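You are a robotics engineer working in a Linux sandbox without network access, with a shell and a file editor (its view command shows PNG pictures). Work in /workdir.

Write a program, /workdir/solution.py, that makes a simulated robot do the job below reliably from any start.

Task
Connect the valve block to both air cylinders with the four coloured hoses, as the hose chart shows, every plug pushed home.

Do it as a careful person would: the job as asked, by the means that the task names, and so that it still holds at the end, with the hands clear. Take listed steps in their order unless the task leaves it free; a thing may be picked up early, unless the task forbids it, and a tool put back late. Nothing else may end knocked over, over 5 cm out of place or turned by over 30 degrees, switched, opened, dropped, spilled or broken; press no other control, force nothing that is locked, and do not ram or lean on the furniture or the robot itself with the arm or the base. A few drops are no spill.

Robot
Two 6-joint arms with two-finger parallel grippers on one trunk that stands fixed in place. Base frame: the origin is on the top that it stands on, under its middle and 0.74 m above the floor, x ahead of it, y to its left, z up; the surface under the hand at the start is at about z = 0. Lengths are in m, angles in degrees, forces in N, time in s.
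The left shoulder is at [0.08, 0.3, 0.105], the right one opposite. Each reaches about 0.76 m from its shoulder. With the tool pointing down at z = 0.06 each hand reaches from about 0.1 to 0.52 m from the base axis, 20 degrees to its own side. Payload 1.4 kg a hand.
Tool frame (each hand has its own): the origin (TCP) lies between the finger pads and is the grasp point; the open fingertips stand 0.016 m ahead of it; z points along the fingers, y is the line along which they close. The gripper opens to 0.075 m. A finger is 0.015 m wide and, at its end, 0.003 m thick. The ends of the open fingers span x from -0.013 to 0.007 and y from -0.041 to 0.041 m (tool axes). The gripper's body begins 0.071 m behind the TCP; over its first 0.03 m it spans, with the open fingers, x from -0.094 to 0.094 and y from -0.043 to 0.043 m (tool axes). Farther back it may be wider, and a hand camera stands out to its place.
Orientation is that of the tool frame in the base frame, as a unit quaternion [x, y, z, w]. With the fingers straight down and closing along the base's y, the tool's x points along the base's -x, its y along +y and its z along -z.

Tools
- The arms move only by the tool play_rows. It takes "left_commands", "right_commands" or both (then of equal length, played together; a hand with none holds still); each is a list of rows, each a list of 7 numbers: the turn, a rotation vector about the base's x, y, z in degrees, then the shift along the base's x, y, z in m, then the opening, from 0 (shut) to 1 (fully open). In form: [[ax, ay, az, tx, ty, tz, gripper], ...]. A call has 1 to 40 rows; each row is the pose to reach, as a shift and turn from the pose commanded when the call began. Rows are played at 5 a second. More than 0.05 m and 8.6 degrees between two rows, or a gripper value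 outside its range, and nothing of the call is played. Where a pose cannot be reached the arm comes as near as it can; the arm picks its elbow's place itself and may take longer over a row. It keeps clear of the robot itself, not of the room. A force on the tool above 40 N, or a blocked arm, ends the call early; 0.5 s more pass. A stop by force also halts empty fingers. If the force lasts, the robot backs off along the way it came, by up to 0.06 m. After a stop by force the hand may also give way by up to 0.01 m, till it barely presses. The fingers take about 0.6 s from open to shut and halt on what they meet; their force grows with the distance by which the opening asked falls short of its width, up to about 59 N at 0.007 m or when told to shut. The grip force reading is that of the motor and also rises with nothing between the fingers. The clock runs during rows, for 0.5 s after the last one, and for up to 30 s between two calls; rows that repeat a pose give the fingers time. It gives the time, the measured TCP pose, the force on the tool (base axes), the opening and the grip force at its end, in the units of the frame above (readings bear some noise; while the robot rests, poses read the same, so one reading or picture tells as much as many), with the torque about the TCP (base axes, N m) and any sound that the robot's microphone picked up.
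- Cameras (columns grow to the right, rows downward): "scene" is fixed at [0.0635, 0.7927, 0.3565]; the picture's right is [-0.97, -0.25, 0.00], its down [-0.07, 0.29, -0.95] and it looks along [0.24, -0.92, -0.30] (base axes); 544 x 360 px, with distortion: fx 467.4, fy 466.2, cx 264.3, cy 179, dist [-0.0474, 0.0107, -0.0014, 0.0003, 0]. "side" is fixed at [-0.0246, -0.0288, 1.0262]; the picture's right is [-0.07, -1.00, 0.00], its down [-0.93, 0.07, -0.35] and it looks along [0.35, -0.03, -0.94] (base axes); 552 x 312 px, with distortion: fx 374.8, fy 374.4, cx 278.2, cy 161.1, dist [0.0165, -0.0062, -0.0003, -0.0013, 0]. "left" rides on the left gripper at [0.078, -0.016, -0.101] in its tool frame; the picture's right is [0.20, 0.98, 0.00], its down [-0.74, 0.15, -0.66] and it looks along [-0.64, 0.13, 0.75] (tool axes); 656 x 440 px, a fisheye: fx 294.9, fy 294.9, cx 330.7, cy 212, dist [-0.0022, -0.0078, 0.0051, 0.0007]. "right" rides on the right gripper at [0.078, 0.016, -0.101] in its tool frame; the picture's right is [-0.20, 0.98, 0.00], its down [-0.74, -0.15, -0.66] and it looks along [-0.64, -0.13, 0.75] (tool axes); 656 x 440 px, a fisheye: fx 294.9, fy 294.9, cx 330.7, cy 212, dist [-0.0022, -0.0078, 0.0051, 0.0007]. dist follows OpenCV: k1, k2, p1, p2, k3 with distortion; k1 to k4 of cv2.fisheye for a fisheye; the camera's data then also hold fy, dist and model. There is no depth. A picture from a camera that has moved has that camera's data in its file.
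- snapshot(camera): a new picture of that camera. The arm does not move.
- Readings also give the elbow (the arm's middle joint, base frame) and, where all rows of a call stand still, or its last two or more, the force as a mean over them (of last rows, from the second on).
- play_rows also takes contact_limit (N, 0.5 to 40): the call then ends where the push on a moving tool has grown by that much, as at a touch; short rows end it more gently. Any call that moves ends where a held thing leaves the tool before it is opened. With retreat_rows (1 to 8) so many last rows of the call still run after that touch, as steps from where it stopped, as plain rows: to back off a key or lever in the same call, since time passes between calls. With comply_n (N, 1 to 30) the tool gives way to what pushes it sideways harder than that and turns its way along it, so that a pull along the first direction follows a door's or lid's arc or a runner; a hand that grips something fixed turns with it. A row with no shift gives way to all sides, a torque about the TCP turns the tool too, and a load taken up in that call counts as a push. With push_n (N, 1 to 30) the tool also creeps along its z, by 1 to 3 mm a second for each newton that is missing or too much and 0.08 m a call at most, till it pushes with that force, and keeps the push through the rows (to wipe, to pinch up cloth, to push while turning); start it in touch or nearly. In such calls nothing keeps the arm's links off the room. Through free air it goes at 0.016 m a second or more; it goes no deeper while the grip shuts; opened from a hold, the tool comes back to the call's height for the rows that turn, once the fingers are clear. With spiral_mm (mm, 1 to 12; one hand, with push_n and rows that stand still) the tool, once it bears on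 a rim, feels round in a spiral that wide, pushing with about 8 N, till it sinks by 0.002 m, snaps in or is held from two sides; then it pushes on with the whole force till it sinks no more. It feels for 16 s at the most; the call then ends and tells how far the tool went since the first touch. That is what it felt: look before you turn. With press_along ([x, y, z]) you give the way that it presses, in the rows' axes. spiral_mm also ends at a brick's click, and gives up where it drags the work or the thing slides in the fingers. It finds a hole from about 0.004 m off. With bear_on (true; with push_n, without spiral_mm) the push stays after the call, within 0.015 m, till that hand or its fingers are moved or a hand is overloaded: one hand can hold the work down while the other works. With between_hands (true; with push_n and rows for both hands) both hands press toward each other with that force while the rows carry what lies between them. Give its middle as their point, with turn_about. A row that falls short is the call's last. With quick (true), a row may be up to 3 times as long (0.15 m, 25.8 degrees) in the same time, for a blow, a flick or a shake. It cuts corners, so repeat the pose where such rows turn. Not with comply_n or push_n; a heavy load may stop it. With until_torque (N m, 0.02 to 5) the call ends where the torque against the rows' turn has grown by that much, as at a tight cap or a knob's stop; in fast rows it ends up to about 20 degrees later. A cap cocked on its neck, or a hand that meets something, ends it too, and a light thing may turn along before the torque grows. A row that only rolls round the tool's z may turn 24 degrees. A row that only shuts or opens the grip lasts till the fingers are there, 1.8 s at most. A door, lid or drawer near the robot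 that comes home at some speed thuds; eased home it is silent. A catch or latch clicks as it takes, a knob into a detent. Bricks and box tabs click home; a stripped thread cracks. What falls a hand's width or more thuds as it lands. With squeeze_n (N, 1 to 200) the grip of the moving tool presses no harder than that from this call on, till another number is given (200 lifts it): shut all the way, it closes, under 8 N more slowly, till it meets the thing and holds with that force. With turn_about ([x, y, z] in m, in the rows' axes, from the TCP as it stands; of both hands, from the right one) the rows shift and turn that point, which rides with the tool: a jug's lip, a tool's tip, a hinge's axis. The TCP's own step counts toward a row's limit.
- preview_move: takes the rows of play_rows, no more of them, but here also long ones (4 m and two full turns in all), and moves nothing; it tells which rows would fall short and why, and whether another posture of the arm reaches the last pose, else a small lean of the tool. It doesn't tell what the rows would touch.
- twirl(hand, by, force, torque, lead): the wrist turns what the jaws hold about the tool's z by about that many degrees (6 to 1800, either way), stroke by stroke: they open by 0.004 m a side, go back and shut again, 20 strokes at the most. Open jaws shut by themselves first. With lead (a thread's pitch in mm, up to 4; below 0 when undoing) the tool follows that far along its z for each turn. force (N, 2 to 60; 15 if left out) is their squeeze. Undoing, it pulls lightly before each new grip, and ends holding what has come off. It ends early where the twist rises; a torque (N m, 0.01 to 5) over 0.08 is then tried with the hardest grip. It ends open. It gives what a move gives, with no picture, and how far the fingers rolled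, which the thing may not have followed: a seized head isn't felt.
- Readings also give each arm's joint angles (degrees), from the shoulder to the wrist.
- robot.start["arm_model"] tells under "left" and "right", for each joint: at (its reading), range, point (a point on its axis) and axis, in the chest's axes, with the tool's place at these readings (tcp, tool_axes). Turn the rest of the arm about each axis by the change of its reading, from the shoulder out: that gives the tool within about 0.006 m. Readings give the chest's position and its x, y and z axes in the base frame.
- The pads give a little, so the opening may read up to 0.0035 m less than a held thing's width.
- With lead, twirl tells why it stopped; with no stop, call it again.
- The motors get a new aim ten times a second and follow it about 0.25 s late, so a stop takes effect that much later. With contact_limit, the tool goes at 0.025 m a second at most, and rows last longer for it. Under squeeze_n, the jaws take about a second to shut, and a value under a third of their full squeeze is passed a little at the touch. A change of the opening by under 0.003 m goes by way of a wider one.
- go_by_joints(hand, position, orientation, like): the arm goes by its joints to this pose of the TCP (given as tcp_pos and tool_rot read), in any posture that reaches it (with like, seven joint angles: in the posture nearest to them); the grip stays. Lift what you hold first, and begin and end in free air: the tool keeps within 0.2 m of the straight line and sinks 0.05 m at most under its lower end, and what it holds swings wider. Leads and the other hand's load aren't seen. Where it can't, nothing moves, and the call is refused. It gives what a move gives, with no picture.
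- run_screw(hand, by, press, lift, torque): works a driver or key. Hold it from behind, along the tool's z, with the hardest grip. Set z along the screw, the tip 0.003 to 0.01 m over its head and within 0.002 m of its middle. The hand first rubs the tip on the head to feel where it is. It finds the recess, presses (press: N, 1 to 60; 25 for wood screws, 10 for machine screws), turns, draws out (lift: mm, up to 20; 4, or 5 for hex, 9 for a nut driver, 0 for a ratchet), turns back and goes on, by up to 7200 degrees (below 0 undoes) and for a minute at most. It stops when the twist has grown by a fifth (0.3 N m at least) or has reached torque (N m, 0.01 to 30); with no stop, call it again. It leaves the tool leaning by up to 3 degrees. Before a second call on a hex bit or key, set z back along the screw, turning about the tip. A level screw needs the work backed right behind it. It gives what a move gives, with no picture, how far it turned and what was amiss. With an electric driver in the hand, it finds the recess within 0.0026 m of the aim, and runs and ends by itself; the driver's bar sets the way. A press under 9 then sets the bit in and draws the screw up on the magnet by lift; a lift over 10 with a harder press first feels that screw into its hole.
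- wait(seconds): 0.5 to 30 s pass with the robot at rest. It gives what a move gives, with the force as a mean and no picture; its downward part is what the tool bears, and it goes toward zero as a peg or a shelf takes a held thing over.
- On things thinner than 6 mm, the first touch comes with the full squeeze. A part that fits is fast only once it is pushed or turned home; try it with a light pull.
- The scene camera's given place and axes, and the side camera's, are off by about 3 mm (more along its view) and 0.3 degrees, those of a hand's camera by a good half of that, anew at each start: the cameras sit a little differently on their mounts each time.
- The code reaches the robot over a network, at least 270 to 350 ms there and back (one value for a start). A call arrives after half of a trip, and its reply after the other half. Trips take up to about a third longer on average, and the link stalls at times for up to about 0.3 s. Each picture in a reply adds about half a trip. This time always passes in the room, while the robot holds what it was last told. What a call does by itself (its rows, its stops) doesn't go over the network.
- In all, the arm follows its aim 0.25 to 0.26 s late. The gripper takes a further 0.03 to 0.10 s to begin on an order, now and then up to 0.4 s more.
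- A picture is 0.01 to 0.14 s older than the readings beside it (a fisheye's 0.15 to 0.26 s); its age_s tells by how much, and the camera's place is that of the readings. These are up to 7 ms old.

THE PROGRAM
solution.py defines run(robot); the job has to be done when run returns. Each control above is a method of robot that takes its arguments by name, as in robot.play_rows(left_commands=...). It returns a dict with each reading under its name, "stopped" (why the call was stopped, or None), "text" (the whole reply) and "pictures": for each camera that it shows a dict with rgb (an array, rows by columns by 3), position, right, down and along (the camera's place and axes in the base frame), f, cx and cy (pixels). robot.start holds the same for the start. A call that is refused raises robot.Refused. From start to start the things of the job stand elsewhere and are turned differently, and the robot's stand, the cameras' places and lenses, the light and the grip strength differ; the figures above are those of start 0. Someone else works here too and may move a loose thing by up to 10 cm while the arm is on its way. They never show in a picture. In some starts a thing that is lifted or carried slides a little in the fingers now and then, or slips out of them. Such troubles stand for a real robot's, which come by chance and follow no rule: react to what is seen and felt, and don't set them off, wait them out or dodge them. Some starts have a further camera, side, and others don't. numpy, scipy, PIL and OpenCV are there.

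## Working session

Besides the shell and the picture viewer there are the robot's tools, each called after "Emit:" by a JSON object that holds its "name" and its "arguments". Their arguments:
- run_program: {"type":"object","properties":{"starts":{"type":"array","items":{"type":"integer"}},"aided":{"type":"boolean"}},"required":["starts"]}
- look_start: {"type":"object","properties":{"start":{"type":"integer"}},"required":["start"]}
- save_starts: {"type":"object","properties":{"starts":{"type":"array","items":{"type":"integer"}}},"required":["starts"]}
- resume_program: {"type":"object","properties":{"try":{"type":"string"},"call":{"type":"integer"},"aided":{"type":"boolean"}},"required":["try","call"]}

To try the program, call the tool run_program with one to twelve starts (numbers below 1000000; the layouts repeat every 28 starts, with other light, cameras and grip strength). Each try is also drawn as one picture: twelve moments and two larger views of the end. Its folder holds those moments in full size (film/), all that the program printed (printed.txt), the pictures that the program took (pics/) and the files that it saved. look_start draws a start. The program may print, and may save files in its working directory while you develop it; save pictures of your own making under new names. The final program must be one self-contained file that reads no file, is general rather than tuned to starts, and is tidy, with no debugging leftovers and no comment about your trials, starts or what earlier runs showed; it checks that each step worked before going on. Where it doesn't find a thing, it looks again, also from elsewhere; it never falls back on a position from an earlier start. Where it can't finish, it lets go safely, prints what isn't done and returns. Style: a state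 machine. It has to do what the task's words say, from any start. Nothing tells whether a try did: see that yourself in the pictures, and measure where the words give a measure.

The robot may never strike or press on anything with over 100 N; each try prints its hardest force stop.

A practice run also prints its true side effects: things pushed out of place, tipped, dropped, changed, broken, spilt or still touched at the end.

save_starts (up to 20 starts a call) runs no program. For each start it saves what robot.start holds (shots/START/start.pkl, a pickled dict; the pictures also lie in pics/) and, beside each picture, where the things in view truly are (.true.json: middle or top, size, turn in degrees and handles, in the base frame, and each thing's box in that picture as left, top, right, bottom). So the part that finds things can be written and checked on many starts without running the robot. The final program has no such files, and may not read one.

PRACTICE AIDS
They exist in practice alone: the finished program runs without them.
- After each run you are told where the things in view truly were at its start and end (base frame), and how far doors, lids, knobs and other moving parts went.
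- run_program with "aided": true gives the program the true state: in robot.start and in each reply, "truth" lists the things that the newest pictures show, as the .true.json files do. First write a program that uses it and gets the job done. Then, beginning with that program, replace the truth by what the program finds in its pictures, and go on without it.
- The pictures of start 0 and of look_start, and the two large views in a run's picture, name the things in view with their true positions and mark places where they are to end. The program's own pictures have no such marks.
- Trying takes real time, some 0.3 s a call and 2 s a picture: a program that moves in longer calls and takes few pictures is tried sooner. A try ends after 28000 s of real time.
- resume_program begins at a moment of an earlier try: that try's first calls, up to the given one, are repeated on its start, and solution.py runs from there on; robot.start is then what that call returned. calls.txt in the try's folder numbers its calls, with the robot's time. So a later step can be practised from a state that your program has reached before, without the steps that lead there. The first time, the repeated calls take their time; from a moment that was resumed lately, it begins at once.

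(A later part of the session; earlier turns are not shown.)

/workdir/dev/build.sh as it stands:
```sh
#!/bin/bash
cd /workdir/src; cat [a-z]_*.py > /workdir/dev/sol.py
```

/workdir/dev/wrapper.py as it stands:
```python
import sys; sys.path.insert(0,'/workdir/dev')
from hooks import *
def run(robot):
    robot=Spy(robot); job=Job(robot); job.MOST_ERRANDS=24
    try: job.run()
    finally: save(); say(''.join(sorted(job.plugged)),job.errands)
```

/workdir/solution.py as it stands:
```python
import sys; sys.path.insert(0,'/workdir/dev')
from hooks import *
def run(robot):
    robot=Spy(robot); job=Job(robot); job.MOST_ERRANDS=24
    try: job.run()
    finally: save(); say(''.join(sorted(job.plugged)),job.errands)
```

```bash
cd /workdir && cat src/g_job.py
```

```text
# ---------------------------------------------------------------- the job

class State(Enum):
    FIND_PLATE = auto()
    READ_CHART = auto()
    PLAN = auto()
    HOVER = auto()
    GRASP = auto()
    LIFT = auto()
    LAY_DOWN = auto()
    ALIGN = auto()
    ENTER = auto()
    PUSH_HOME = auto()
    BACK_OUT = auto()
    LET_GO = auto()
    CHECK_PORT = auto()
    GRASP_AT_PORT = auto()
    INSPECT = auto()
    FINISH = auto()


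class Lost(Exception):
    """The plug has left the fingers, or the arm was held back."""


class Job:
    # Poses of the left hand in the base frame, mirrored for the right: place, yaw and lean.
    PARK = ((0.22, 0.36, 0.19), 0, 18)
    PLATE_LOOKS = (((0.22, 0.12, 0.17), -10, 14), ((0.2, 0.2, 0.18), -35, 18), ((0.2, 0.05, 0.18), -20, 18))
    TABLE_LOOKS = ((((0.2, 0.24, 0.17), -10, 7), ((0.22, 0.07, 0.17), -25, 8)),
                   (((0.3, 0.3, 0.14), -30, 5), ((0.28, 0.0, 0.13), -35, 12), ((0.17, 0.12, 0.15), 10, -5)))
    # Poses that face the chart: x, y and yaw.
    CHART_LOOKS = ((-0.05, 0, 0), (-0.07, -0.06, 15), (-0.07, 0.06, -15), (-0.06, -0.12, 30), (-0.12, 0, 0))
    # Poses over a port, from the steepest view down: x, z and lean.
    PORT_LOOKS = ((0.005, 0.11, 3), (-0.005, 0.11, 10), (-0.012, 0.105, 18), (-0.02, 0.09, 24), (-0.03, 0.085, 30))
    # Where the tip is slid to on the port's face, slide by slide: y and z in mm from the middle of the bore.
    AIMS = ((0, -0.4), (0, -0.4), (0, -0.4), (0, 1), (0, -1.8), (1.3, 0), (-1.3, 0), (0, 2.3), (0, -3))
    CARRY_Z, CLEAR_Z = 0.075, 0.11
    MOST_ERRANDS, MOST_TRIES = 50, 3

    def __init__(self, robot):
        self.robot = robot
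        self.plate = Plate()
        self.calibration = Calibration()
        self.arms = {side: Arm(robot, side, self.calibration) for side in SIDES}
        self.arm = self.arms["right"]
        self.survey = Survey()
        self.planner = Planner(self)
        self.chart = {}
        self.plugged = {}
        self.home = set()
        self.regrasps = []
        self.unchecked = set(PORT_Y)
        self.errand = None
        self.errands = 0
        self.held = None

    def run(self):
        state = State.FIND_PLATE
        while state is not State.FINISH:
            try:
                state = getattr(self, state.name.lower())()
            except (Lost, OutOfReach):
                self.fail()
                state = State.LET_GO
        self.finish()

    # What is known.

    def free_ports(self, colour):
        return sorted((port for port in self.chart[colour] if port not in self.plugged), key=lambda p: -PORT_Y[p])

    def loose_plugs(self, colour=None):
        return [plug for each in ([colour] if colour else self.chart)
                for plug in self.survey.best_plugs(each, len(self.free_ports(each)))]

    def all_plugs_known(self):
        return sum(plug.score > 0.5 for plug in self.loose_plugs()) + len(self.plugged) == len(PORT_Y)

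    def both_arms(self):
        """The arm at work, then the parked one."""
        return sorted(self.arms.values(), key=lambda arm: arm is not self.arm)

    def fail(self):
        if self.errand:
            self.planner.failures.append(self.errand)

    def note(self, *things):
        pass

    # Looking.

    def anchor(self, view, learn=True):
        """Works out the camera's pose from the plate in the picture, else from the arm's readings."""
        camera, _, covariance = self.calibration.predict(self.arm)
        loaded = np.diag([1 * DEG] * 3 + [0.003] * 3) ** 2 * (not learn)
        fit = self.plate.locate(view, camera, covariance + loaded, self.plugged)
        view.anchored = fit.share > 0.6 and fit.count > 35
        view.camera = fit.camera if view.anchored else camera
        view.fit, view.prediction = fit, (camera, _, covariance)
        if view.anchored and learn:
            self.calibration.correct(self.arm, fit)
        return view

    def look(self, learn=True):
        return self.anchor(self.arm.snapshot(), learn)

    def look_at_table(self):
        table = Table(self.look(), self.plugged)
        self.survey.add(table)
        return table

    def look_at_plug(self):
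        """Looks at the plate and the held plug, which may have slid in the fingers."""
        view = self.look()
        share, pose = PlugModel(self.errand.plug.colour, view, self.held).fit((0.1, 8, 0.3), (0.002, 0.0002, 0.002))
        step = pose.step_from(self.held)
        self.note("held", share, step)
        if share > 0.45 and (np.linalg.norm(step[:3]) > 2 * DEG or np.linalg.norm(np.cross(step[3:], unit(pose.p))) > 0.0005):
            self.held = pose
        return share > 0.45

    def look_at_tip(self):
        """Where the held plug's tip is, from the mouth of its port, while the arm bends under a push."""
        return (self.look(learn=False).camera @ self.held).apply(X * TIP_END) - port_mouth(self.errand.port)

    def port_looks(self, arm, port):
        tools = (Pose(tool_turn(0, lean * DEG), [x, PORT_Y[port], z]) for x, z, lean in self.PORT_LOOKS)
        return list(filter(arm.reaches, tools))

    def look_at_port(self, port, colour):
        """How deep a plug of this colour sits in a port, or None if none is seen there."""
        for tool in self.port_looks(self.arm, port):
            self.arm.swing_to(tool, GRASP_OPENING)
            table = self.look_at_table()
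            depth = table.depth_in_port(colour, port)
            self.note("port", port, table.stats[0], depth)
            if table.view.anchored and depth is not None:
                return depth
        return None

    # Moving.

    def to_base_pose(self, place, yaw, lean, opening=GRASP_OPENING):
        sign = 1 if self.arm.side == "left" else -1
        goal = Pose(tool_turn(sign * yaw * DEG, lean * DEG), np.multiply(place, [1, sign, 1]))
        self.arm.swing(self.arm.chain.solve(goal, self.arm.chain.home), opening)

    def use(self, arm):
        if arm is not self.arm:
            self.to_base_pose(*self.PARK)
            self.arm = arm

    def tool_for(self, plug_pose):
        """The tool's pose that puts the held plug at this pose."""
        return plug_pose @ (self.arm.mount @ self.held).inverse()

    def held_tip(self):
        """The held plug's tip in the tool's frame."""
        return (self.arm.mount @ self.held).apply(X * TIP_END)

    def carry(self, *tools, speed=0.1, **options):
        """Moves the held plug, and checks that it is still held and that nothing holds it back."""
        self.arm.move(*tools, speed=speed, **options)
        self.check_grip()
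        if np.linalg.norm(self.arm.tool.p - tools[-1].p) > 0.015:
            self.note("held back", self.arm.tool.p - tools[-1].p)
            raise Lost

    def ferry(self, goal):
        """Carries the held plug across in short stages, so that a caught hose is noticed early."""
        start = self.arm.tool.at_height(max(goal.p[2], self.CARRY_Z))
        step = goal.step_from(start)
        count = int(np.linalg.norm(step[3:]) / 0.09) + 1
        self.arm.route([start, goal], 0.1)
        for k in range(count):
            self.carry(*[start] * (k == 0), start.moved(step * (k + 1) / count))

    def push(self, tool, forces, **options):
        """Pushes the held plug along its way into the port with these forces, one a row."""
        self.arm.press([tool] * len(forces), self.held_tip(), np.outer(forces, X), **options)
        self.check_grip()

    def slide(self, shift):
        """Slides the tip over the port's face by this much and a little more, with a light push."""
        start, way, shares = self.arm.tool, unit(shift), np.linspace(0.1, 1, 10)
        self.arm.press([start.shifted((shift + 0.0015 * way) * share) for share in shares], self.held_tip(),
                       [6 * X + min(2.0, 6.5 * share) * way for share in shares])

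    def rock(self, tool, force):
        """Rocks the held plug a little about its tip while pushing, which frees a cocked one."""
        tip = tool.apply(self.held_tip())
        turns = [turn(2 * DEG * axis) for axis in (Z, -Z, Y, -Y, 0 * X) for _ in range(3)]
        self.arm.press([Pose(R @ tool.R, tip + R @ (tool.p - tip)) for R in turns], self.held_tip(), [force * X] * len(turns))

    def check_grip(self):
        if self.arm.stopped or (self.arm.opening < 0.011 and not self.errand.grasp.on_hose):
            self.note("slipped", self.arm.opening)
            raise Lost

    def shut_on(self, plug):
        """Shuts the fingers on a plug and checks that they hold it."""
        arm, grasp = self.arm, self.errand.grasp
        self.survey.age(plug.colour)
        self.unchecked = set(PORT_Y)
        arm.snapped = False
        arm.grip(0.0)
        self.note("grip", arm.opening)
        if not (0.0015 < arm.opening < 0.007 if grasp.on_hose else 0.012 < arm.opening < 0.0152):
            raise Lost
        view, across = self.look(), arm.tool.R[:, 1]
        centre = plug.place - (plug.place - arm.tool.p) @ across * across + Z * 0.001
        yaw = np.arctan2(-across[0], across[1]) + np.pi * grasp.reverse
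        self.held = view.camera.inverse() @ plug_pose(centre, yaw)
        if self.errand.port:
            model = PlugModel(plug.colour, view, self.held)
            share, self.held = model.fit((0.1, 3, 1), (0.004, 0.001, 0.0007))
            free_share, free_pose = model.fit((0.1, 6, 1), (0.01, 0.0005, 0.01), np.linspace(-0.015, 0.015, 7))
            if free_share > share + 0.1:
                self.note("free fit", share, free_share, free_pose.step_from(self.held))
                share, self.held = free_share, free_pose
            colour = float(Table(view, ()).sleeve_colour(plug.colour, self.held))
            self.note("colour", colour)
            self.note("first fit", share, (arm.mount @ self.held).p, float(np.degrees((view.camera @ self.held).R[2, 0])) / 1000)
            if colour < 0.4:
                raise Lost

    # The states.

    def find_plate(self):
        for arm in self.arms.values():
            self.use(arm)
            for pose in self.PLATE_LOOKS:
                self.to_base_pose(*pose, FULL_OPENING)
                view, read_camera = arm.snapshot(), arm.read_tool @ arm.mount
                fit = self.plate.search(view, read_camera)
                if fit.share > 0.78 and fit.count > 100:
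                    break
            else:
                return State.FINISH
            if arm.side == SIDES[0]:
                self.calibration.place_plate(read_camera @ fit.camera.inverse())
            camera, _, covariance = self.calibration.predict(arm)
            self.calibration.correct(arm, self.plate.refine(view, fit.camera, camera, np.linalg.inv(covariance), ()))
            for pose in self.TABLE_LOOKS[0]:
                self.to_base_pose(*pose)
                self.look_at_table()
        return State.READ_CHART

    def read_chart(self):
        for x, y, yaw in self.CHART_LOOKS:
            tool = Pose(tool_turn(yaw * DEG, 57 * DEG), [x, y, 0.2])
            arm = next((arm for arm in self.both_arms() if arm.reaches(tool)), None)
            if arm:
                self.use(arm)
                arm.swing_to(tool, FULL_OPENING)
                self.chart = read_hose_chart(self.look())
                self.note("chart", self.chart)
            if self.chart:
                return State.PLAN
        return State.FINISH

    def plan(self):
        """Looks over the table, from more places while plugs are missing, and picks the next errand."""
        self.errand = None
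        if len(self.plugged) == len(PORT_Y):
            return State.INSPECT
        self.errands += 1
        if self.errands > self.MOST_ERRANDS:
            return State.FINISH
        first, other = self.both_arms()
        for arm, poses in ((first, 0), (other, 0), (other, 1), (first, 1)):
            if not self.all_plugs_known():
                self.use(arm)
                for pose in self.TABLE_LOOKS[poses]:
                    self.to_base_pose(*pose)
                    self.look_at_table()
        self.errand = self.planner.choose()
        return State.HOVER if self.errand else State.INSPECT

    def hover(self):
        """Looks at the plug from two places just above it: it may have been moved, or rest on other hoses."""
        errand, seen = self.errand, []
        self.use(errand.arm)
        above = over(errand.grasp.tool(errand.plug.pose))
        aside = 0.045 * above.R[:, 1] * np.sign(above.R[:, 1] @ (self.arm.tool.p - above.p) + 1e-9)
        for tool in filter(self.arm.reaches, (above.shifted(aside), above, above.shifted(-aside))):
            self.arm.swing_to(tool, WIDE_OPENING)
            plugs = [plug for plug in self.look_at_table().plugs
                     if plug.colour == errand.plug.colour and plug.distance(errand.plug) < 0.03]
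            seen += sorted(plugs, key=lambda plug: 30 * plug.distance(errand.plug) - plug.score)[:1]
            if len(seen) == 2:
                break
        if not seen:
            self.note("hover", None)
            raise Lost
        plug = seen[1].raised(seen[0]) if len(seen) == 2 else seen[0]
        self.note("hover", (plug.place, plug.yaw / DEG, plug.score), len(seen), seen[0].place - seen[-1].place)
        if plug.covered > errand.plug.covered or abs(wrap(plug.yaw - errand.plug.yaw)) > 25 * DEG:
            self.note("changed", plug.covered)
            raise Lost
        if not self.planner.can_go(self.arm, errand.grasp.tool(plug.pose), self.plugged, spare=0):
            raise OutOfReach
        errand.plug = plug
        return State.GRASP

    def grasp(self):
        """Comes down shut and opens right over the plug, so that no other hose gets between the fingers."""
        arm, grasp, plug = self.arm, self.errand.grasp, self.errand.plug
        tool = grasp.tool(plug.pose)
        above = tool.shifted(Z * (0.008 if grasp.on_hose else 0.021))
        arm.move(over(tool), opening=0.0)
        arm.move(above)
        arm.grip(GRASP_OPENING)
        self.look()
        arm.settle(above, np.array([0.002, 0.002, 0.004]), 2)
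        arm.move(tool.shifted(-Z * 0.0015), speed=0.04, free=False)
        self.note("down", arm.tool.p - tool.p)
        if arm.tool.p[2] - tool.p[2] > 0.0065:
            raise Lost
        self.shut_on(plug)
        return State.LIFT

    def lift(self):
        """Draws the plug back from under whatever lies over its tip, and lifts it."""
        plug, tool = self.errand.plug, self.arm.tool
        back = -0.02 * heading(plug.yaw)
        back[0] -= max(0.0, plug.pose.apply(X * TIP_END)[0] + back[0] + 0.012)
        if not self.arm.reaches(tool.shifted(back)):
            back *= 0
        self.carry(tool.shifted(back + Z * 0.005), tool.shifted(back).at_height(self.CARRY_Z), free=False)
        return State.ALIGN if self.errand.port else State.LAY_DOWN

    def lay_down(self):
        errand = self.errand
        if errand.spot is None:
            spots = self.planner.spots(errand.plug, errand.port, None, True)
            errand.spot = self.planner.laying(self.arm, errand.plug, errand.grasp, spots)[1]
            if errand.spot is None:
                raise OutOfReach
            self.carry(self.arm.tool.shifted(-X * 0.015), speed=0.05, free=False)
        self.planner.used_spots.append((errand.plug.colour, errand.spot.p))
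        tool = errand.grasp.tool(errand.spot)
        self.ferry(tool.at_height(self.CARRY_Z))
        self.arm.move(tool.shifted(Z * 0.001), speed=0.06, free=False)
        return State.LET_GO

    def align(self):
        port = self.errand.port
        self.ferry(self.tool_for(in_port(port, -0.02).shifted(Z * 0.028)))
        seen = self.look_at_plug()
        home = self.tool_for(in_port(port, HOME_DEPTH))
        if not seen or not self.planner.can_go(self.arm, home, self.plugged, spare=0):
            self.note("bad hold", seen)
            return State.LAY_DOWN
        self.carry(self.tool_for(in_port(port, -0.016)), self.tool_for(in_port(port, -0.01)), speed=0.06)
        self.look_at_plug()
        return State.ENTER

    def enter(self):
        """Feels for the bore with a light push; where the tip meets the rim, it is slid toward the middle."""
        arm = self.arm
        near = self.tool_for(in_port(self.errand.port, -0.004).shifted(-Z * 0.0003))
        self.carry(near, speed=0.02)
        arm.settle(near, np.array([0.002, 0.0007, 0.0007]))
        arm.move(near.shifted(X * 0.005), speed=0.015, free=False, rest=0)
        self.push(near.shifted(X * 0.006), [1.5, 3, 4.5, 6, 7, 7])
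        for aim in self.AIMS:
            tip = self.look_at_tip()
            self.note("tip", tip)
            if np.linalg.norm(tip[1:]) > 0.008 or tip[0] < -0.005:
                break
            if tip[0] > 0.005:
                return State.PUSH_HOME
            self.slide(np.r_[0, np.divide(aim, 1000) - tip[1:]])
            self.push(arm.tool.shifted(X * 0.002), [6, 8, 8])
        return State.BACK_OUT

    def push_home(self):
        """Pushes harder and harder until the plug snaps in, and tries it with a light pull."""
        arm, port, tip = self.arm, self.errand.port, self.held_tip()
        shift = np.clip(arm.tool.apply(tip) - port_mouth(port), -0.002, 0.002) * [0, 1, 1]
        home = self.tool_for(in_port(port, HOME_DEPTH).shifted(shift))
        self.push(home, [8, 10, 12, 14, 14, 14])
        self.note("push", 14, arm.tool.apply(tip)[0], arm.snapped)
        if not arm.snapped and (self.errand.tries or arm.tool.apply(tip)[0] < HOME_DEPTH):
            self.rock(home, 14)
            self.note("rock", arm.tool.apply(tip)[0], arm.snapped)
        for force in (18, 22):
            if not arm.snapped and arm.tool.apply(tip)[0] > HOME_DEPTH - 0.002:
                self.push(home, [force - 2, force, force])
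                self.note("push", force, arm.tool.apply(tip)[0], arm.snapped)
        self.push(home, [14, 10, 6, 2, -2, -5, -7, -7])
        self.note("pull", arm.tool.apply(tip)[0])
        if not arm.snapped and arm.tool.apply(tip)[0] < 0.004:
            return State.BACK_OUT
        self.push(home, [-3, 3, 8, 12, 12, 6, 2, 0])
        return State.LET_GO

    def back_out(self):
        """Takes the tip off the port for a fresh start; after a few of those the plug is taken anew."""
        self.errand.tries += 1
        self.push(self.arm.tool, [4, 1, 0], rest=0)
        self.carry(self.tool_for(in_port(self.errand.port, -0.012)), speed=0.03, free=False)
        return State.ENTER if self.look_at_plug() and self.errand.tries < self.MOST_TRIES else State.LAY_DOWN

    def let_go(self):
        """Opens the fingers, at the port or else low over the table, and takes the hand up."""
        arm, errand = self.arm, self.errand
        at_port = errand and errand.port and self.held and np.linalg.norm(
            arm.tool.apply(self.held_tip()) - port_mouth(errand.port) - X * HOME_DEPTH) < 0.016
        if arm.aim == 0 and arm.opening > 0.0015 and arm.tool.p[2] > 0.03 and not at_port:
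            back = arm.tool.shifted(-X * max(0.0, arm.tool.p[0] + 0.07))
            with suppress(OutOfReach):
                arm.move(back, back.at_height(0.024), speed=0.06, free=False)
        if arm.aim < GRASP_OPENING:
            tight = at_port or self.planner.collides(arm.tool, self.plugged, opening=WIDE_OPENING)
            arm.grip(GRASP_OPENING if tight else WIDE_OPENING)
        self.held = None
        arm.rise(self.CLEAR_Z)
        return State.CHECK_PORT if at_port else State.PLAN

    def check_port(self):
        """Looks at the port from above: its plug is home, needs another push or isn't there."""
        errand = self.errand
        self.unchecked.discard(errand.port)
        self.home.discard(errand.port)
        self.plugged[errand.port] = errand.plug.colour
        depth = self.look_at_port(errand.port, errand.plug.colour)
        if depth is None:
            del self.plugged[errand.port]
            return State.PLAN
        pushes = self.regrasps.count(errand.port)
        if depth > HOME_DEPTH - 0.0005 - 0.0003 * pushes:
            self.home.add(errand.port)
            return State.PLAN
        errand.plug = Plug(errand.plug.colour, in_port(errand.port, depth))
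        grasps = [grasp for grasp in self.planner.PLUGGING_GRASPS
                  if self.planner.can_go(self.arm, grasp.tool(errand.plug.pose), (), spare=0)]
        if pushes >= self.MOST_TRIES or not grasps:
            return State.PLAN
        self.regrasps.append(errand.port)
        errand.grasp = grasps[pushes % len(grasps)]
        return State.GRASP_AT_PORT

    def grasp_at_port(self):
        arm, errand = self.arm, self.errand
        tool = errand.grasp.tool(errand.plug.pose)
        arm.move(over(tool), tool.shifted(Z * 0.02))
        self.look()
        arm.settle(tool.shifted(Z * 0.02), np.array([0.002, 0.001, 0.004]), 2)
        arm.move(tool, speed=0.04)
        self.shut_on(errand.plug)
        return State.PUSH_HOME

    def inspect(self):
        """When there is nothing more to do, has every port looked at once more."""
        if not self.unchecked:
            return State.FINISH
        port = min(self.unchecked, key=lambda p: abs(PORT_Y[p] - self.arm.tool.p[1]))
        colour = next(colour for colour, ports in self.chart.items() if port in ports)
        self.use(max(self.both_arms(), key=lambda arm: min(len(self.port_looks(arm, port)), 4)))
        self.errand = Errand(self.arm, Plug(colour, in_port(port, HOME_DEPTH)), None, port)
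        return State.CHECK_PORT

    def finish(self):
        with suppress(OutOfReach):
            self.to_base_pose(*self.PARK)
        for colour, ports in self.chart.items():
            for port in sorted(set(ports) - self.home):
                print(f"Not done: the {colour} hose is not home in port {port}.")


def run(robot):
    Job(robot).run()
```

```bash
cd /workdir && cat src/e_arm.py src/d_plug.py
```

```text
# ---------------------------------------------------------------- arms

class Calibration:
    """Kalman filter over the plate's place and the errors of each arm's joints and hand."""

    PARTS = ("offset", "slack", "sag", "play", "hand")
    PLAY = np.array([0.08, 0.1, 0.12, 0.25, 0.2, 0.2]) * DEG

    def __init__(self):
        mean, spread = np.zeros((2, len(self.PARTS), 6))
        mean[1:3] = np.radians([[-0.08, 0, 0, 0, 0, 0], [0, -2, -1, -1.5, 0, 0]])
        spread[:3] = np.radians([[0.8, 0.6, 0.5, 3, 3, 3], [0.08] + [0.12] * 5, [0, 1.3, 1.5, 4, 4, 0]])
        spread[3:] = self.PLAY, [0.2 * DEG] * 3 + [0.001] * 3
        self.state = np.r_[np.zeros(4), mean.ravel(), mean.ravel()]
        self.covariance = np.diag(np.r_[0.04, 0.04, 0.003, 6 * DEG, spread.ravel(), spread.ravel()] ** 2)

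    def part(self, side, name):
        first = 4 + 6 * (len(self.PARTS) * SIDES.index(side) + self.PARTS.index(name))
        return slice(first, first + 6)

    def plate(self, state=None):
        state = self.state if state is None else state
        return Pose(turn(Z * state[3]), state[:3])

    def place_plate(self, pose):
        self.state[:4] = *pose.p[:2], 0.0, np.arctan2(pose.R[1, 0], pose.R[0, 0])

    def joint_error(self, arm, q, state=None):
        state = self.state if state is None else state
        offset, slack, sag, play = (state[self.part(arm.side, name)] for name in self.PARTS[:4])
        return offset + slack * arm.way + sag * arm.chain.torques(q, Z, -0.12 * Z) + play

    def hand(self, arm, state=None):
        state = self.state if state is None else state
        return IDENTITY.moved(state[self.part(arm.side, "hand")])

    def tool(self, arm, q, state=None):
        true_q = q + self.joint_error(arm, q, state)
        return self.plate(state).inverse() @ arm.chain.forward(true_q)[0] @ self.hand(arm, state)

    def predict(self, arm):
        """The camera's pose, its slopes against the state, and its covariance."""
        camera = arm.tool @ arm.mount
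        G = np.zeros((6, len(self.state)))
        for k in np.r_[:4, self.part(arm.side, "offset").start:self.part(arm.side, "hand").stop]:
            state = self.state.copy()
            state[k] += 1e-5
            G[:, k] = (self.tool(arm, arm.q, state) @ arm.mount).step_from(camera) / 1e-5
        noise = np.diag([0.05 * DEG] * 3 + [0.0002] * 3) ** 2
        return camera, G, G @ self.covariance @ G.T + noise

    def correct(self, arm, fit):
        before = self.state.copy()
        for _ in range(2):
            camera, G, covariance = self.predict(arm)
            gain = self.covariance @ G.T @ np.linalg.inv(covariance)
            self.state = before + gain @ (fit.camera.step_from(camera) + G @ (self.state - before))
        self.covariance -= gain @ (covariance - np.linalg.inv(fit.info)) @ gain.T

    def loosen(self, side, travel):
        """The play that the last picture showed fades as the joints move on."""
        play = self.part(side, "play")
        keep = np.ones(len(self.state))
        keep[play] = np.exp(-np.abs(travel) / (12 * DEG))
        self.state *= keep
        self.covariance *= np.outer(keep, keep)
        self.covariance[play, play] += np.diag((1 - keep[play] ** 2) * self.PLAY ** 2)


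class Friction:
    """Per joint, the lead of the command over the joint: bias + band * way of the last motion."""

    def __init__(self):
        self.state = np.c_[np.zeros(6), [0.25, 0.75, 0.7, 0.7, 0.6, 0.4]] * DEG
        self.covariance = np.tile(np.diag([0.3 * DEG, 0.3 * DEG]) ** 2, (6, 1, 1))

    def lead(self, way):
        return self.state[:, 0] + self.state[:, 1] * way

    def learn(self, lead, way, moved):
        if np.abs(lead - self.lead(way)).max() > 1.3 * DEG:
            return
        self.covariance += np.diag([0.05 * DEG, 0.02 * DEG]) ** 2
        for j in np.flatnonzero(moved & (np.abs(way) > 0.99)):
            h = np.array([1.0, way[j]])
            gain = self.covariance[j] @ h / (h @ self.covariance[j] @ h + (0.06 * DEG) ** 2)
            self.state[j] += gain * (lead[j] - h @ self.state[j])
            self.covariance[j] -= np.outer(gain, h @ self.covariance[j])


class OutOfReach(Exception):
    """The arm can't get to a pose."""


def eased(count):
    """Shares of a way, one a row, that start and end slowly."""
    shares = np.arange(1, count + 1) / count
    return shares ** 2 * (3 - 2 * shares)


class Arm:
    def __init__(self, robot, side, calibration):
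        self.robot, self.side, self.calibration = robot, side, calibration
        self.chain = Chain(robot.start, side)
        self.q, self.stopped, self.snapped = self.chain.home, False, False
        self.read(robot.start)
        picture = robot.start["pictures"][side]
        self.mount = measured_mount(View(picture, self.read_tool.inverse() @ camera_pose(picture), self.opening))
        self.command = self.read_tool
        self.aim = self.opening
        self.way = np.zeros(6)
        self.friction = Friction()

    def read(self, reply):
        turned = Rotation.from_quat(reply[self.side + "_tool_rot"]).as_matrix()
        self.read_tool = Pose(turned, reply[self.side + "_tcp_pos"])
        seed = np.radians(reply[self.side + "_joint angles"])[self.chain.used]
        q = self.chain.solve(self.read_tool, seed)
        self.q = seed if q is None else q
        self.opening = reply[self.side + "_gripper_width"]
        self.force = np.array(reply[self.side + "_ft_force"])
        self.snapped |= "snap" in reply.get("text", "")
        self.reply = reply

    @property
    def tool(self):
        return self.calibration.tool(self, self.q)

    def joints(self, tool, seed=None):
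        """The joint readings that put the tool at this pose of the plate's frame, or None."""
        goal = self.calibration.plate() @ tool @ self.calibration.hand(self).inverse()
        q = self.chain.solve(goal, self.q if seed is None else seed)
        if q is None:
            return None
        return q - self.calibration.joint_error(self, q - self.calibration.joint_error(self, q))

    def clearance(self, q):
        """By how much the fingers and the camera keep their distance from the robot's own feet."""
        points = self.chain.forward(q)[0].apply([[0, 0, 0], [0.094, 0, -0.085]])
        if points[1, 2] > 0.2:
            return np.inf
        return (np.linalg.norm(points[:, None, :2] - FEET, axis=-1).min(1) - [0.15, 0.085]).min()

    def reaches(self, *tools, spare=0):
        """Whether the arm gets to these poses; plans ask for room to spare."""
        solutions = (self.joints(tool, self.chain.home) for tool in tools)
        return all(self.chain.margin(q) > (4 + 4 * spare) * DEG and self.clearance(q) > 0.006 + 0.007 * spare
                   for q in solutions)

    def line(self, goal, speed, start=None, seed=None):
        """Joint readings, one a row, that ease the tool along a straight line at this top speed."""
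        start = start or self.tool
        step = goal.step_from(start)
        length = max(np.linalg.norm(step[3:]), 0.2 * np.linalg.norm(step[:3]))
        count = int(np.ceil(1.5 * length / (0.2 * speed))) + 1
        path, q = [], self.q if seed is None else seed
        for share in eased(count):
            q = self.joints(start.moved(step * share), q)
            if self.chain.margin(q) < 2 * DEG:
                raise OutOfReach
            path.append(q)
        return path

    def play(self, path, opening=None, push=None, rest=1, free=True, **options):
        """Takes the joints through these readings, leading each one by its friction."""
        if opening is not None:
            self.aim = opening
        before, last, poses = self.q, self.q, [self.command]
        for k, q in enumerate(path):
            self.way = np.clip(self.way + (q - last) / (0.03 * DEG), -1, 1)
            commanded = q + self.friction.lead(self.way) + (0 if push is None else push[k])
            commanded = np.clip(commanded, *(self.chain.range + [DEG, -DEG]).T)
            step = self.chain.forward(commanded)[0].step_from(poses[-1])
            count = 1 + int(max(np.linalg.norm(step[:3]) / (8.4 * DEG), np.linalg.norm(step[3:]) / 0.049))
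            poses += [poses[-1].moved(step * (n + 1) / count) for n in range(count)]
            last = q
        poses = poses[1:] + poses[-1:] * rest
        while poses:
            part, poses = poses[:40], poses[40:]
            steps = [pose.step_from(self.command) for pose in part]
            rows = [[*np.degrees(s[:3]).tolist(), *s[3:].tolist(), min(1.0, self.aim / FULL_OPENING)] for s in steps]
            self.read(self.robot.play_rows(**{self.side + "_commands": rows}, **options))
            self.command = part[-1]
            self.stopped = bool(self.reply["stopped"]) or "out of reach" in self.reply["text"]
            if self.stopped:
                self.command, free = self.read_tool, False
                break
        self.calibration.loosen(self.side, self.q - before)
        if path and free:
            self.friction.learn(commanded - self.q, self.way, np.abs(self.q - before) > 0.08 * DEG)

    def swing(self, goal, opening=None):
        """Goes to these joint readings in an arch through free air."""
        if self.chain.margin(goal) < 2 * DEG:
            raise OutOfReach
        distance = np.linalg.norm(self.chain.forward(goal)[0].p - self.read_tool.p)
        count = int(max(distance, 0.25 * np.abs(goal - self.q).max()) / 0.016) + 3
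        arch = -np.eye(6)[1] * min(0.4 * distance, 5 * DEG)
        self.play([self.q + (goal - self.q) * s + arch * 4 * s * (1 - s) for s in eased(count)], opening)
        if self.stopped:
            raise OutOfReach

    def swing_to(self, tool, opening):
        self.swing(self.joints(tool, self.chain.home), opening)

    def rise(self, z):
        """Takes the hand straight up to this height, or else by the shoulder alone."""
        if self.tool.p[2] > z - 0.01:
            return
        try:
            self.move(self.tool.shifted(-X * 0.005).at_height(z), free=False)
        except OutOfReach:
            step = np.eye(6)[1] * (z - self.tool.p[2]) / self.chain.forward(self.q)[1][5, 1]
            self.play([self.q + step * share for share in eased(8)], free=False)

    def route(self, goals, speed):
        path, start = [], self.tool
        for goal in goals:
            path += self.line(goal, speed, start, path[-1] if path else None)
            start = goal
        return path

    def move(self, *goals, speed=0.1, **options):
        self.play(self.route(goals, speed), **options)

    def settle(self, goal, tolerance, tries=3):
        """Steps toward a near pose until the tool is there to within a tolerance for each axis."""
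        for _ in range(tries):
            if (np.abs(self.tool.p - goal.p) < tolerance).all():
                break
            self.move(goal, speed=0.03)

    def press(self, tools, point, forces, **options):
        """Aims at poses while the soft joints are wound up to exert forces at a point, one of each a row."""
        path, to_base = [self.joints(tool) for tool in tools], self.calibration.plate().R
        if any(q is None for q in path):
            raise OutOfReach
        leads = [self.chain.torques(q, to_base @ force, point) / STIFFNESS for q, force in zip(path, forces)]
        self.play(path, push=leads, free=False, comply_n=30, **options)

    def grip(self, opening):
        self.play([], opening, rest=4)

    def snapshot(self):
        picture = self.robot.snapshot(camera=self.side)["pictures"][self.side]
        return View(picture, self.mount, self.opening)


# ---------------------------------------------------------------- plugs

def table_colour(view):
    """The colour that the bare table has, or would have, at each pixel."""
    small = cv2.resize(np.log(view.rgb + 6), None, fx=0.25, fy=0.25, interpolation=cv2.INTER_AREA)
    pixels = np.dstack(np.indices(small.shape[:2])[::-1]) * 4 + 1.5
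    rays = view.ray(pixels) @ view.camera.R.T
    distance = view.camera.p[2] / np.maximum(-rays[..., 2], 1e-3)
    table = view.is_free(pixels) & (view.camera.p[0] + rays[..., 0] * distance < -0.003) & (distance < 0.8)
    usual = np.median(small[table] if table.sum() > 50 else small[view.is_free(pixels)], 0)
    grey = table & (np.ptp(small - usual, axis=-1) < 0.15)
    bare = grey
    for _ in range(3):
        weight = bare.astype(np.float32)
        colour = cv2.GaussianBlur(small * weight[..., None], (0, 0), 5) + 1e-3 * usual
        colour /= cv2.GaussianBlur(weight, (0, 0), 5)[..., None] + 1e-3
        bare = grey & ((small - colour).mean(-1) > -0.1)
    return np.exp(cv2.resize(colour, tuple(view.size.tolist())))


def colour_maps(ratio):
    """From colours as a ratio to grey: how much of each hose colour each one is, 0 to 1."""
    level = ratio.mean(-1)
    tint = ratio / level[..., None] - 1
    strength = np.linalg.norm(tint, axis=-1) + 1e-6
    maps = {}
    for name, hue in HUES.items():
        along = tint @ unit(np.float32(hue))
        maps[name] = np.clip(along / np.linalg.norm(hue), 0, 1) * np.clip((along / strength - 0.8) / 0.1, 0, 1)
    maps["black"] = np.clip(-1.3 * np.log(level) - 0.2, 0, 1.3) * np.clip((0.27 - strength) / 0.1, 0, 1)
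    return {name: values.astype(np.float32) for name, values in maps.items()}


def bridged(maps, colour):
    """A colour's map, filled in where a hose of another colour crosses in front."""
    others = np.max([maps[other] for other in COLOURS if other != colour], 0) > 0.3
    closed = cv2.morphologyEx(maps[colour], cv2.MORPH_CLOSE, disc(7))
    return np.where(cv2.dilate(np.uint8(others), disc(2)) > 0, closed, maps[colour])


def plug_pose(centre, yaw, pitch=0.0):
    """A plug's frame: the origin in the middle of its sleeve, x toward its tip."""
    return Pose(turn(Z * yaw) @ turn(-Y * pitch), centre)


def yaw_of(pose):
    return np.arctan2(pose.R[1, 0], pose.R[0, 0])


# Per point of a sleeve's outline: its place along the axis (-1 to 1) and its angle round it.
OUTLINE = np.array([(t, a) for t in np.linspace(-0.8, 0.8, 7) for a in (0, 180)]
                   + [(1, a) for a in (35, 55, 75, 105, 125, 145)] + [(-1, a) for a in (25, 40, 140, 155)])


def sleeve_outline(centres, axes, eye):
    """For sleeves seen from the eye: points on their outlines, and the way out at each."""
    along, angle = OUTLINE[:, :1], OUTLINE[:, 1:] * DEG
    centres, axes = centres[..., None, :], axes[..., None, :]
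    to_eye = unit(eye - centres)
    facing = (axes * to_eye).sum(-1, keepdims=True) + 1e-6
    side = unit(np.cross(axes, to_eye))
    bulge = -np.sign(along * facing) * unit(to_eye - facing * axes)
    points = centres + SLEEVE_HALF * along * axes + SLEEVE_RADIUS * (np.cos(angle) * side + np.sin(angle) * bulge)
    outward = np.cos(angle) * np.abs(facing) * side + np.sin(angle) * along * unit(axes - facing * to_eye)
    return points, unit(outward)


class Plug:
    """A plug as one view shows it: put on the table, along the line of sight from the eye."""

    def __init__(self, colour, pose, score=1.0, eye=None, covered=False):
        self.colour, self.pose, self.score, self.eye, self.covered = colour, pose, score, eye, covered
        self.place, self.yaw = pose.p, yaw_of(pose)
        self.sharpness = 0.0

    def distance(self, other):
        return np.linalg.norm(self.place - other.place)

    def raised(self, other):
        """This plug at the height that a second view of it gives: it may rest on other hoses."""
        way, other_way = ((plug.eye - plug.place) / (plug.eye - plug.place)[2] for plug in (self, other))
        across = self.pose.R[:, 1]
        rise = (other.place - self.place) @ across / ((way - other_way) @ across + 1e-9) - 0.002
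        if not 0.007 < rise < 0.045 or abs(wrap(self.yaw - other.yaw)) > 20 * DEG:
            return self
        return Plug(self.colour, self.pose.shifted(way * rise), self.score, self.eye, self.covered)


class Table:
    """What one view shows of the plugs and hoses on the table."""

    STEP = 0.002
    GRID = np.stack(np.meshgrid(np.arange(-0.45, 0.0, STEP), np.arange(-0.55, 0.55, STEP), SLEEVE_RADIUS,
                                indexing="ij"), -1)[:, :, 0].astype(np.float32)

    def __init__(self, view, seated):
        self.view = view
        self.plain = colour_maps((view.rgb + 6) / table_colour(view))
        self.maps = {**self.plain, **{colour: bridged(self.plain, colour) for colour in HUES}}
        in_ports = np.zeros(view.free.shape, np.uint8)
        corners = np.array([[x, y, z] for x in (-0.032, 0.002) for y in (-0.009, 0.009) for z in (-0.009, 0.009)])
        for port in seated:
            view.fill_hull(in_ports, port_mouth(port) + corners, view.camera)
        self.open = view.free * (1 - in_ports)

    def amount(self, colour, points):
        """How much of the colour shows at each point, and whether the point is in view."""
        pixels = self.view.project(points)
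        seen = sample(self.open, pixels) > 0.5
        return sample(self.maps[colour], pixels) * seen, seen

    def sleeve_score(self, colour, centres, axes):
        """How well sleeves at these places are filled with the colour, stand out by it and have metal at their ends."""
        points, outward = sleeve_outline(centres, axes, self.view.camera.p)
        inside, seen = self.amount(colour, points - 0.002 * outward)
        outside, seen_outside = self.amount(colour, points + 0.002 * outward)
        core = self.amount(colour, points - 0.0055 * outward)[0]
        contrast = np.where(seen & seen_outside, np.minimum(inside - outside, 0.55), -0.2) / 0.55
        ends = np.array([[0.0165, 0.019, 0.0215], [-0.0165, -0.019, -0.0215]])[..., None]
        metal = self.amount(colour, centres[:, None, None] + ends * axes[:, None, None] + 0.002 * Z)[0].min(-1)
        return contrast.mean(-1) * np.minimum(core / 0.65, 1).mean(-1) ** 2 * (1 - 0.5 * np.clip(metal - 0.35, 0, 1)).prod(-1)

    def hose_score(self, colour, centres, axes):
        """How surely hoses leave these sleeves at their rear ends."""
        back, aside = np.meshgrid(np.linspace(0.026, 0.048, 6), np.linspace(-0.12, 0.12, 5), indexing="ij")
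        way = aside[..., None] * np.cross(Z, axes)[..., None, None, :] - axes[..., None, None, :]
        amount, seen = self.amount(colour, centres[..., None, None, :] + back[..., None] * way - 0.001 * Z)
        return np.where(seen.mean(-1) > 0.7, np.minimum(amount.max(-1) / 0.7, 1), 0.5).mean(-1)

    def fit(self, colour, pose):
        view, prior = self.view, pose
        info = np.diag(np.r_[2 * DEG, 2 * DEG, 4 * DEG, 0.002, 0.002, 0.0007] ** -2.0)
        for reach in (0.002, 0.0015):
            points, outward = sleeve_outline(pose.p, pose.R[:, 0], view.camera.p)
            slopes = view.slopes(points, view.camera)
            out = np.einsum("nkj,nj->nk", slopes, outward)
            reach = max(1.5, reach * np.linalg.norm(out, axis=1).mean())
            offsets = np.linspace(-reach, reach, 25)
            line = view.project(points)[:, None] + offsets[:, None] * unit(out)[:, None]
            strength = sample(self.maps[colour], line - unit(out)[:, None]) \
                - sample(self.maps[colour], line + unit(out)[:, None])
            offset, weight = best_edges(strength * (sample(self.open, line) > 0.5), offsets, 0.1)
            along = np.einsum("nk,nkj->nj", unit(out), slopes)
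            J = np.c_[np.cross(points - pose.p, along), along]
            pose = pose.moved(robust_step(J, offset, weight, info, pose.step_from(prior), reach, 0.8)[0])
        return plug_pose(np.r_[pose.p[:2], SLEEVE_RADIUS], yaw_of(pose))

    def sharpness(self, points):
        """How well each point is seen: 0 if hidden or too far off, else more the nearer it is."""
        to_eye = self.view.camera.p - points
        distance = np.linalg.norm(to_eye, axis=-1)
        seen = (sample(self.open, self.view.project(points)) > 0.5) & (to_eye[..., 2] > 0.42 * distance)
        return (seen * np.maximum(0.46 - distance, 0)).astype(np.float32)

    def sleeve_colour(self, colour, held):
        """How much of the colour shows on the rear half of a sleeve whose pose is in the camera's frame."""
        return sample(self.maps[colour], self.view.pixel(held.apply(np.outer(np.linspace(-0.004, 0.004, 5), X)))).mean()

    def depth_in_port(self, colour, port):
        """How deep a plug of this colour sits in a port, by its sleeve's front rim, or None if there is none."""
        step, mouth = 0.0002, port_mouth(port)
        up = unit((self.view.camera.p - mouth) * [0, 1, 1])
        ring = np.array([turn(X * angle * DEG) @ up for angle in (-36, -18, 0, 18, 36)]) * SLEEVE_RADIUS
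        xs = np.arange(-0.04, 0.006, step)
        amount = sample(self.maps[colour], self.view.project(mouth + ring + xs[:, None, None] * X)).mean(1)
        rims = range(110, len(xs) - 12)
        k = max(rims, key=lambda k: amount[k - 12:k].mean() - amount[k:k + 12].mean() + 0.3 * amount[k - 110:k].mean())
        self.stats = amount[k - 110:k].mean(), amount[k - 12:k].mean() - amount[k:k + 12].mean()
        return xs[k] + HOME_DEPTH if amount[k - 110:k].mean() > 0.45 else None

    @cached_property
    def plugs(self):
        pixels, seen = self.view.project(self.GRID), self.sharpness(self.GRID) > 0
        found = []
        for colour in COLOURS:
            flat = sample(self.maps[colour], pixels) * seen
            thick = cv2.GaussianBlur(flat, (0, 0), 2.2)
            peaks = (thick > 0.5) & (thick >= cv2.dilate(thick, disc(3))) & (cv2.blur(flat, (27, 27)) < 0.45)
            plugs = [self.plug_at(colour, centre) for centre in self.GRID[peaks][np.argsort(-thick[peaks])[:30]]]
            for plug in sorted(filter(None, plugs), key=lambda p: -p.score):
                if all(plug.distance(p) > 0.013 for p in found if p.colour == colour):
                    found.append(plug)
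        return found

    def plug_at(self, colour, centre):
        yaw = 0.0
        for turns, reach, count in ((np.arange(30) * 12, 0.015, 11), (np.linspace(-9, 9, 7), 0.003, 7)):
            yaws, ahead, aside = (each.ravel() for each in np.meshgrid(
                yaw + turns * DEG, np.linspace(-reach, reach, count), np.linspace(-0.18, 0.18, 3) * reach))
            axes = np.c_[np.cos(yaws), np.sin(yaws), 0 * yaws]
            centres = centre + ahead[:, None] * axes + aside[:, None] * np.cross(Z, axes)
            scores = self.sleeve_score(colour, centres, axes) * (2 + self.hose_score(colour, centres, axes)) / 3
            centre, yaw, score = centres[scores.argmax()], yaws[scores.argmax()], scores.max()
            if score < 0.25:
                return None
        if score < 0.35:
            return None
        pose = self.fit(colour, plug_pose(centre, yaw))
        return Plug(colour, pose, score, self.view.camera.p, self.is_covered(colour, pose))

    def is_covered(self, colour, pose):
        """Whether another hose lies over a sleeve."""
        points = pose.apply([[x, y, 0] for x in np.linspace(-0.011, 0.011, 12) for y in np.linspace(-0.0045, 0.0045, 5)])
        others = [sample(self.plain[other], self.view.project(points)) for other in COLOURS if other != colour]
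        return (np.max(others, 0) > 0.5).mean() > 0.08


class PlugModel:
    """Edge model of a plug seen from close behind. Its pose is in the camera's frame."""

    # The colour channels in which each sleeve is darkest.
    DARKEST = {"red": (0, 0.5, 0.5), "yellow": (0, 0, 1), "blue": (1, 0, 0), "black": (0.45, 0.45, 0.1)}
    # Arcs of the sleeve's two rims, the nut and the hose: x, radius, angles, 1 if bright outside.
    ARCS = ((-0.0143, 0.0068, (-40, -27, -15, 195, 207, 220), 1),
            (0.0147, 0.0071, range(42, 140, 12), 1),
            (-0.0143, 0.0051, range(30, 151, 24), -1),
            (-0.02, 0.002, range(10, 171, 40), 1))

    def __init__(self, colour, view, pose):
        self.mix, self.view, self.prior = self.DARKEST[colour], view, pose
        self.visible = (1 - view.fingers).astype(np.float32)

    def outline(self, pose):
        """Points on the plug's edges, with the way along each edge and toward its bright side."""
        axis = pose.R[:, 0]
        side = unit(np.cross(pose.p, axis))
        near = np.cross(side, axis)
        edges = [(x * axis + sign * 0.0072 * side, axis, sign * side)
                 for x in (-0.0125, -0.0105, -0.0085) for sign in (-1, 1)]
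        for x, radius, angles, bright in self.ARCS:
            for angle in np.radians(angles):
                out = np.cos(angle) * side + np.sin(angle) * near
                edges.append((x * axis + radius * out, np.cross(axis, out), bright * out))
        points, along, bright = (np.array(column) for column in zip(*edges))
        return points + pose.p, along, bright

    def likely_poses(self, depths):
        """The ways in which the plug may have slid and pitched that best suit the picture."""
        prior, across = self.prior, self.prior.R[:, 1]
        points, along, bright = self.outline(prior)
        normals = self.view.edges(points, along, bright, IDENTITY)[1]
        gradient = self.view.gradient(1.2, self.mix) * self.visible[..., None]
        up, guesses = unit(np.cross(across, prior.p)), []
        shifts = np.array([rise * up + depth * np.cross(up, across)
                           for rise in np.linspace(-0.009, 0.009, 31) for depth in depths])
        for pitch in np.arange(-24, 25, 3) * DEG:
            turned = (points - prior.p) @ turn(across * pitch).T + prior.p
            found = sample(gradient, self.view.pixel(turned + shifts[:, None]))
            score = np.clip((found * normals).sum(-1), -0.04, 0.08).sum(1)
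            guesses.append((score.max(), prior.moved(np.r_[across * pitch, shifts[score.argmax()]])))
        return [pose for _, pose in sorted(guesses, key=lambda guess: -guess[0])[:3]]

    def refine(self, pose, info):
        for reach in (4, 3, 2):
            points, along, bright = self.outline(pose)
            pixels, normals = self.view.edges(points, along, bright, IDENTITY)
            offset, weight = seek_edges(self.view.gradient(0.7, self.mix), pixels, normals, reach, 0.025)
            seen = sample(self.visible, pixels) > 0.5
            shift = np.einsum("nk,nkj->nj", normals, self.view.slopes(points, IDENTITY))
            J = np.c_[np.cross(points - pose.p, shift), shift]
            step, _, residual = robust_step(J, offset, weight * seen, info, pose.step_from(self.prior), reach, 1.0)
            pose = pose.moved(step)
        return (weight * (np.abs(residual) < 1))[seen].sum() / max(seen.sum(), 24), pose

    def fit(self, turns, shifts, depths=(0.0,)):
        """The share of edges found, and the pose; turns and shifts are its spread in its own axes."""
        axes = np.kron(np.eye(2), self.prior.R)
        info = axes @ np.diag(np.r_[np.radians(turns), shifts] ** -2.0) @ axes.T
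        return max((self.refine(pose, info) for pose in [self.prior] + self.likely_poses(depths)), key=lambda fit: fit[0])


# ---------------------------------------------------------------- the hose chart

def chart_readings(colours, step):
    """The colours of any eight lines, grouped as the ports are, that a scan across the chart crosses."""
    runs, place = [], 0.0
    for colour, run in groupby(colours):
        width = step * len(list(run))
        if colour and 0.004 < width < 0.02:
            runs.append((place + width / 2, colour))
        place += width
    for k in range(len(runs) - 7):
        places, found = zip(*runs[k:k + 8])
        gaps = np.diff(places)
        if sorted(found[2:6]) == sorted(found[:2] + found[6:]) == sorted(COLOURS) \
                and gaps[2:5].max() < min(1.5 * gaps[2:5].min(), gaps[[0, 1, 5, 6]].min()):
            yield found


def read_hose_chart(view):
    """The two ports of each colour, if legible. The chart draws the ports in the plate's order, a line from each."""
    paper = cv2.GaussianBlur(cv2.morphologyEx(view.rgb, cv2.MORPH_CLOSE, disc(9)), (0, 0), 4)
    maps = colour_maps((view.rgb + 6) / (paper + 6))
    maps["black"] *= 0.4
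    inks = np.dstack([np.full_like(view.free, 0.2)] + [maps[colour] * view.free for colour in COLOURS])
    step, names, votes = 0.001, np.array(["", *COLOURS]), Counter()
    aside, up = np.meshgrid(np.arange(0.35, -0.35, -step), np.arange(0.05, 0.24, 0.002))
    for slope in np.linspace(-0.1, 0.1, 7):
        pixels = view.project(np.dstack([np.full_like(up, CHART_X), aside, up + slope * aside]))
        for scan in names[sample(inks, pixels).argmax(-1)].tolist():
            votes.update(chart_readings(scan, step))
    for found, count in votes.most_common(1):
        if count >= 5 and count > 0.9 * sum(votes.values()):
            return {colour: [port for port, ink in zip(PORT_Y, found) if ink == colour] for colour in COLOURS}
    return {}
```

```bash
cd /workdir && sed -i 's/MOST_ERRANDS=24/MOST_ERRANDS=32/' dev/wrapper.py && cp dev/wrapper.py solution.py && bash dev/build.sh && cat dev/lg.py
```

```text
# compact log: one line per errand, routine values left out
import sys,re
def show(run,full=False,lo=0,hi=999):
    lines=[]; cur=None; plugs=''
    for l in open(f'/workdir/runs/{run}/dbg.txt'):
        l=re.sub(r'\s+',' ',l.strip()).replace(', ',',').replace('mm','')
        if l.startswith('look'): continue
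        if l.startswith('LOOK'):
            w=l.split()
            if int(w[3])>50 and float(w[4])>0.6: continue
            l='NOANCHOR %s %s %s'%(w[1],w[3],w[4])
        if l.startswith('PLUGS'): plugs=l; continue
        if l.startswith('DO'):
            cur=[re.sub(r' cpu.*| t \d+','',l[3:]).replace('call ','c').replace('look ','L').replace('.0,',',').replace('.0]',']')]; lines.append(cur)
            if full>1: cur[0]=plugs+'\n'+cur[0]
            continue
        if cur is None: cur=['start']; lines.append(cur)
        n=[float(x) for x in re.findall(r'-?\d+\.?\d*',l)]
        if not full:
            if l.startswith("chart") and "red" in l: continue
            if (l.startswith("hover (") and n[2]<8 and n[5]==2 and max(map(abs,n[6:]))<3) or l.startswith("pull cam") or l.startswith('grip 13'): continue
            if l.startswith('down') and max(map(abs,n))<2: continue
            if l.startswith('held ') and 'back' not in l and n[0]>0.55 and max(map(abs,n[1:4]))<3 and max(map(abs,n[4:]))<1.5: continue
            if l.startswith('first fit') and n[0]>0.55 and abs(n[1]-0.8)<3.5 and abs(n[4])<3: continue
            if l.startswith('tip') and n[0]>5 and not any('tip' in c for c in cur): continue
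            if l.startswith('push 14') and 'True' in l: continue
            if l.startswith('pull ') and n[0]>7.5: continue
            if l.startswith('colour') and n[0]>0.6 and n[0]<1.4: continue
            if l.startswith('port') and 'None' not in l and n[-2]>0.6 and abs(n[-1]-13.3)<0.75: continue
        if l.startswith('##'): l=l[:75]
        cur.append(l)
    print('==',run)
    for c in lines[lo:hi][:40]: print('; '.join(c if len(c)<34 else c[:26]+['...']+c[-7:])[:1500])
if __name__=='__main__':
    a=sys.argv[1:]; full=sum(x=='-f' for x in a); r=[x for x in a if ':' in x]; lo,hi=map(int,r[0].split(':')) if r else (0,999)
    for run in a:
        if 'start' in run: show(run.split('/')[-1],full,lo,hi)
```

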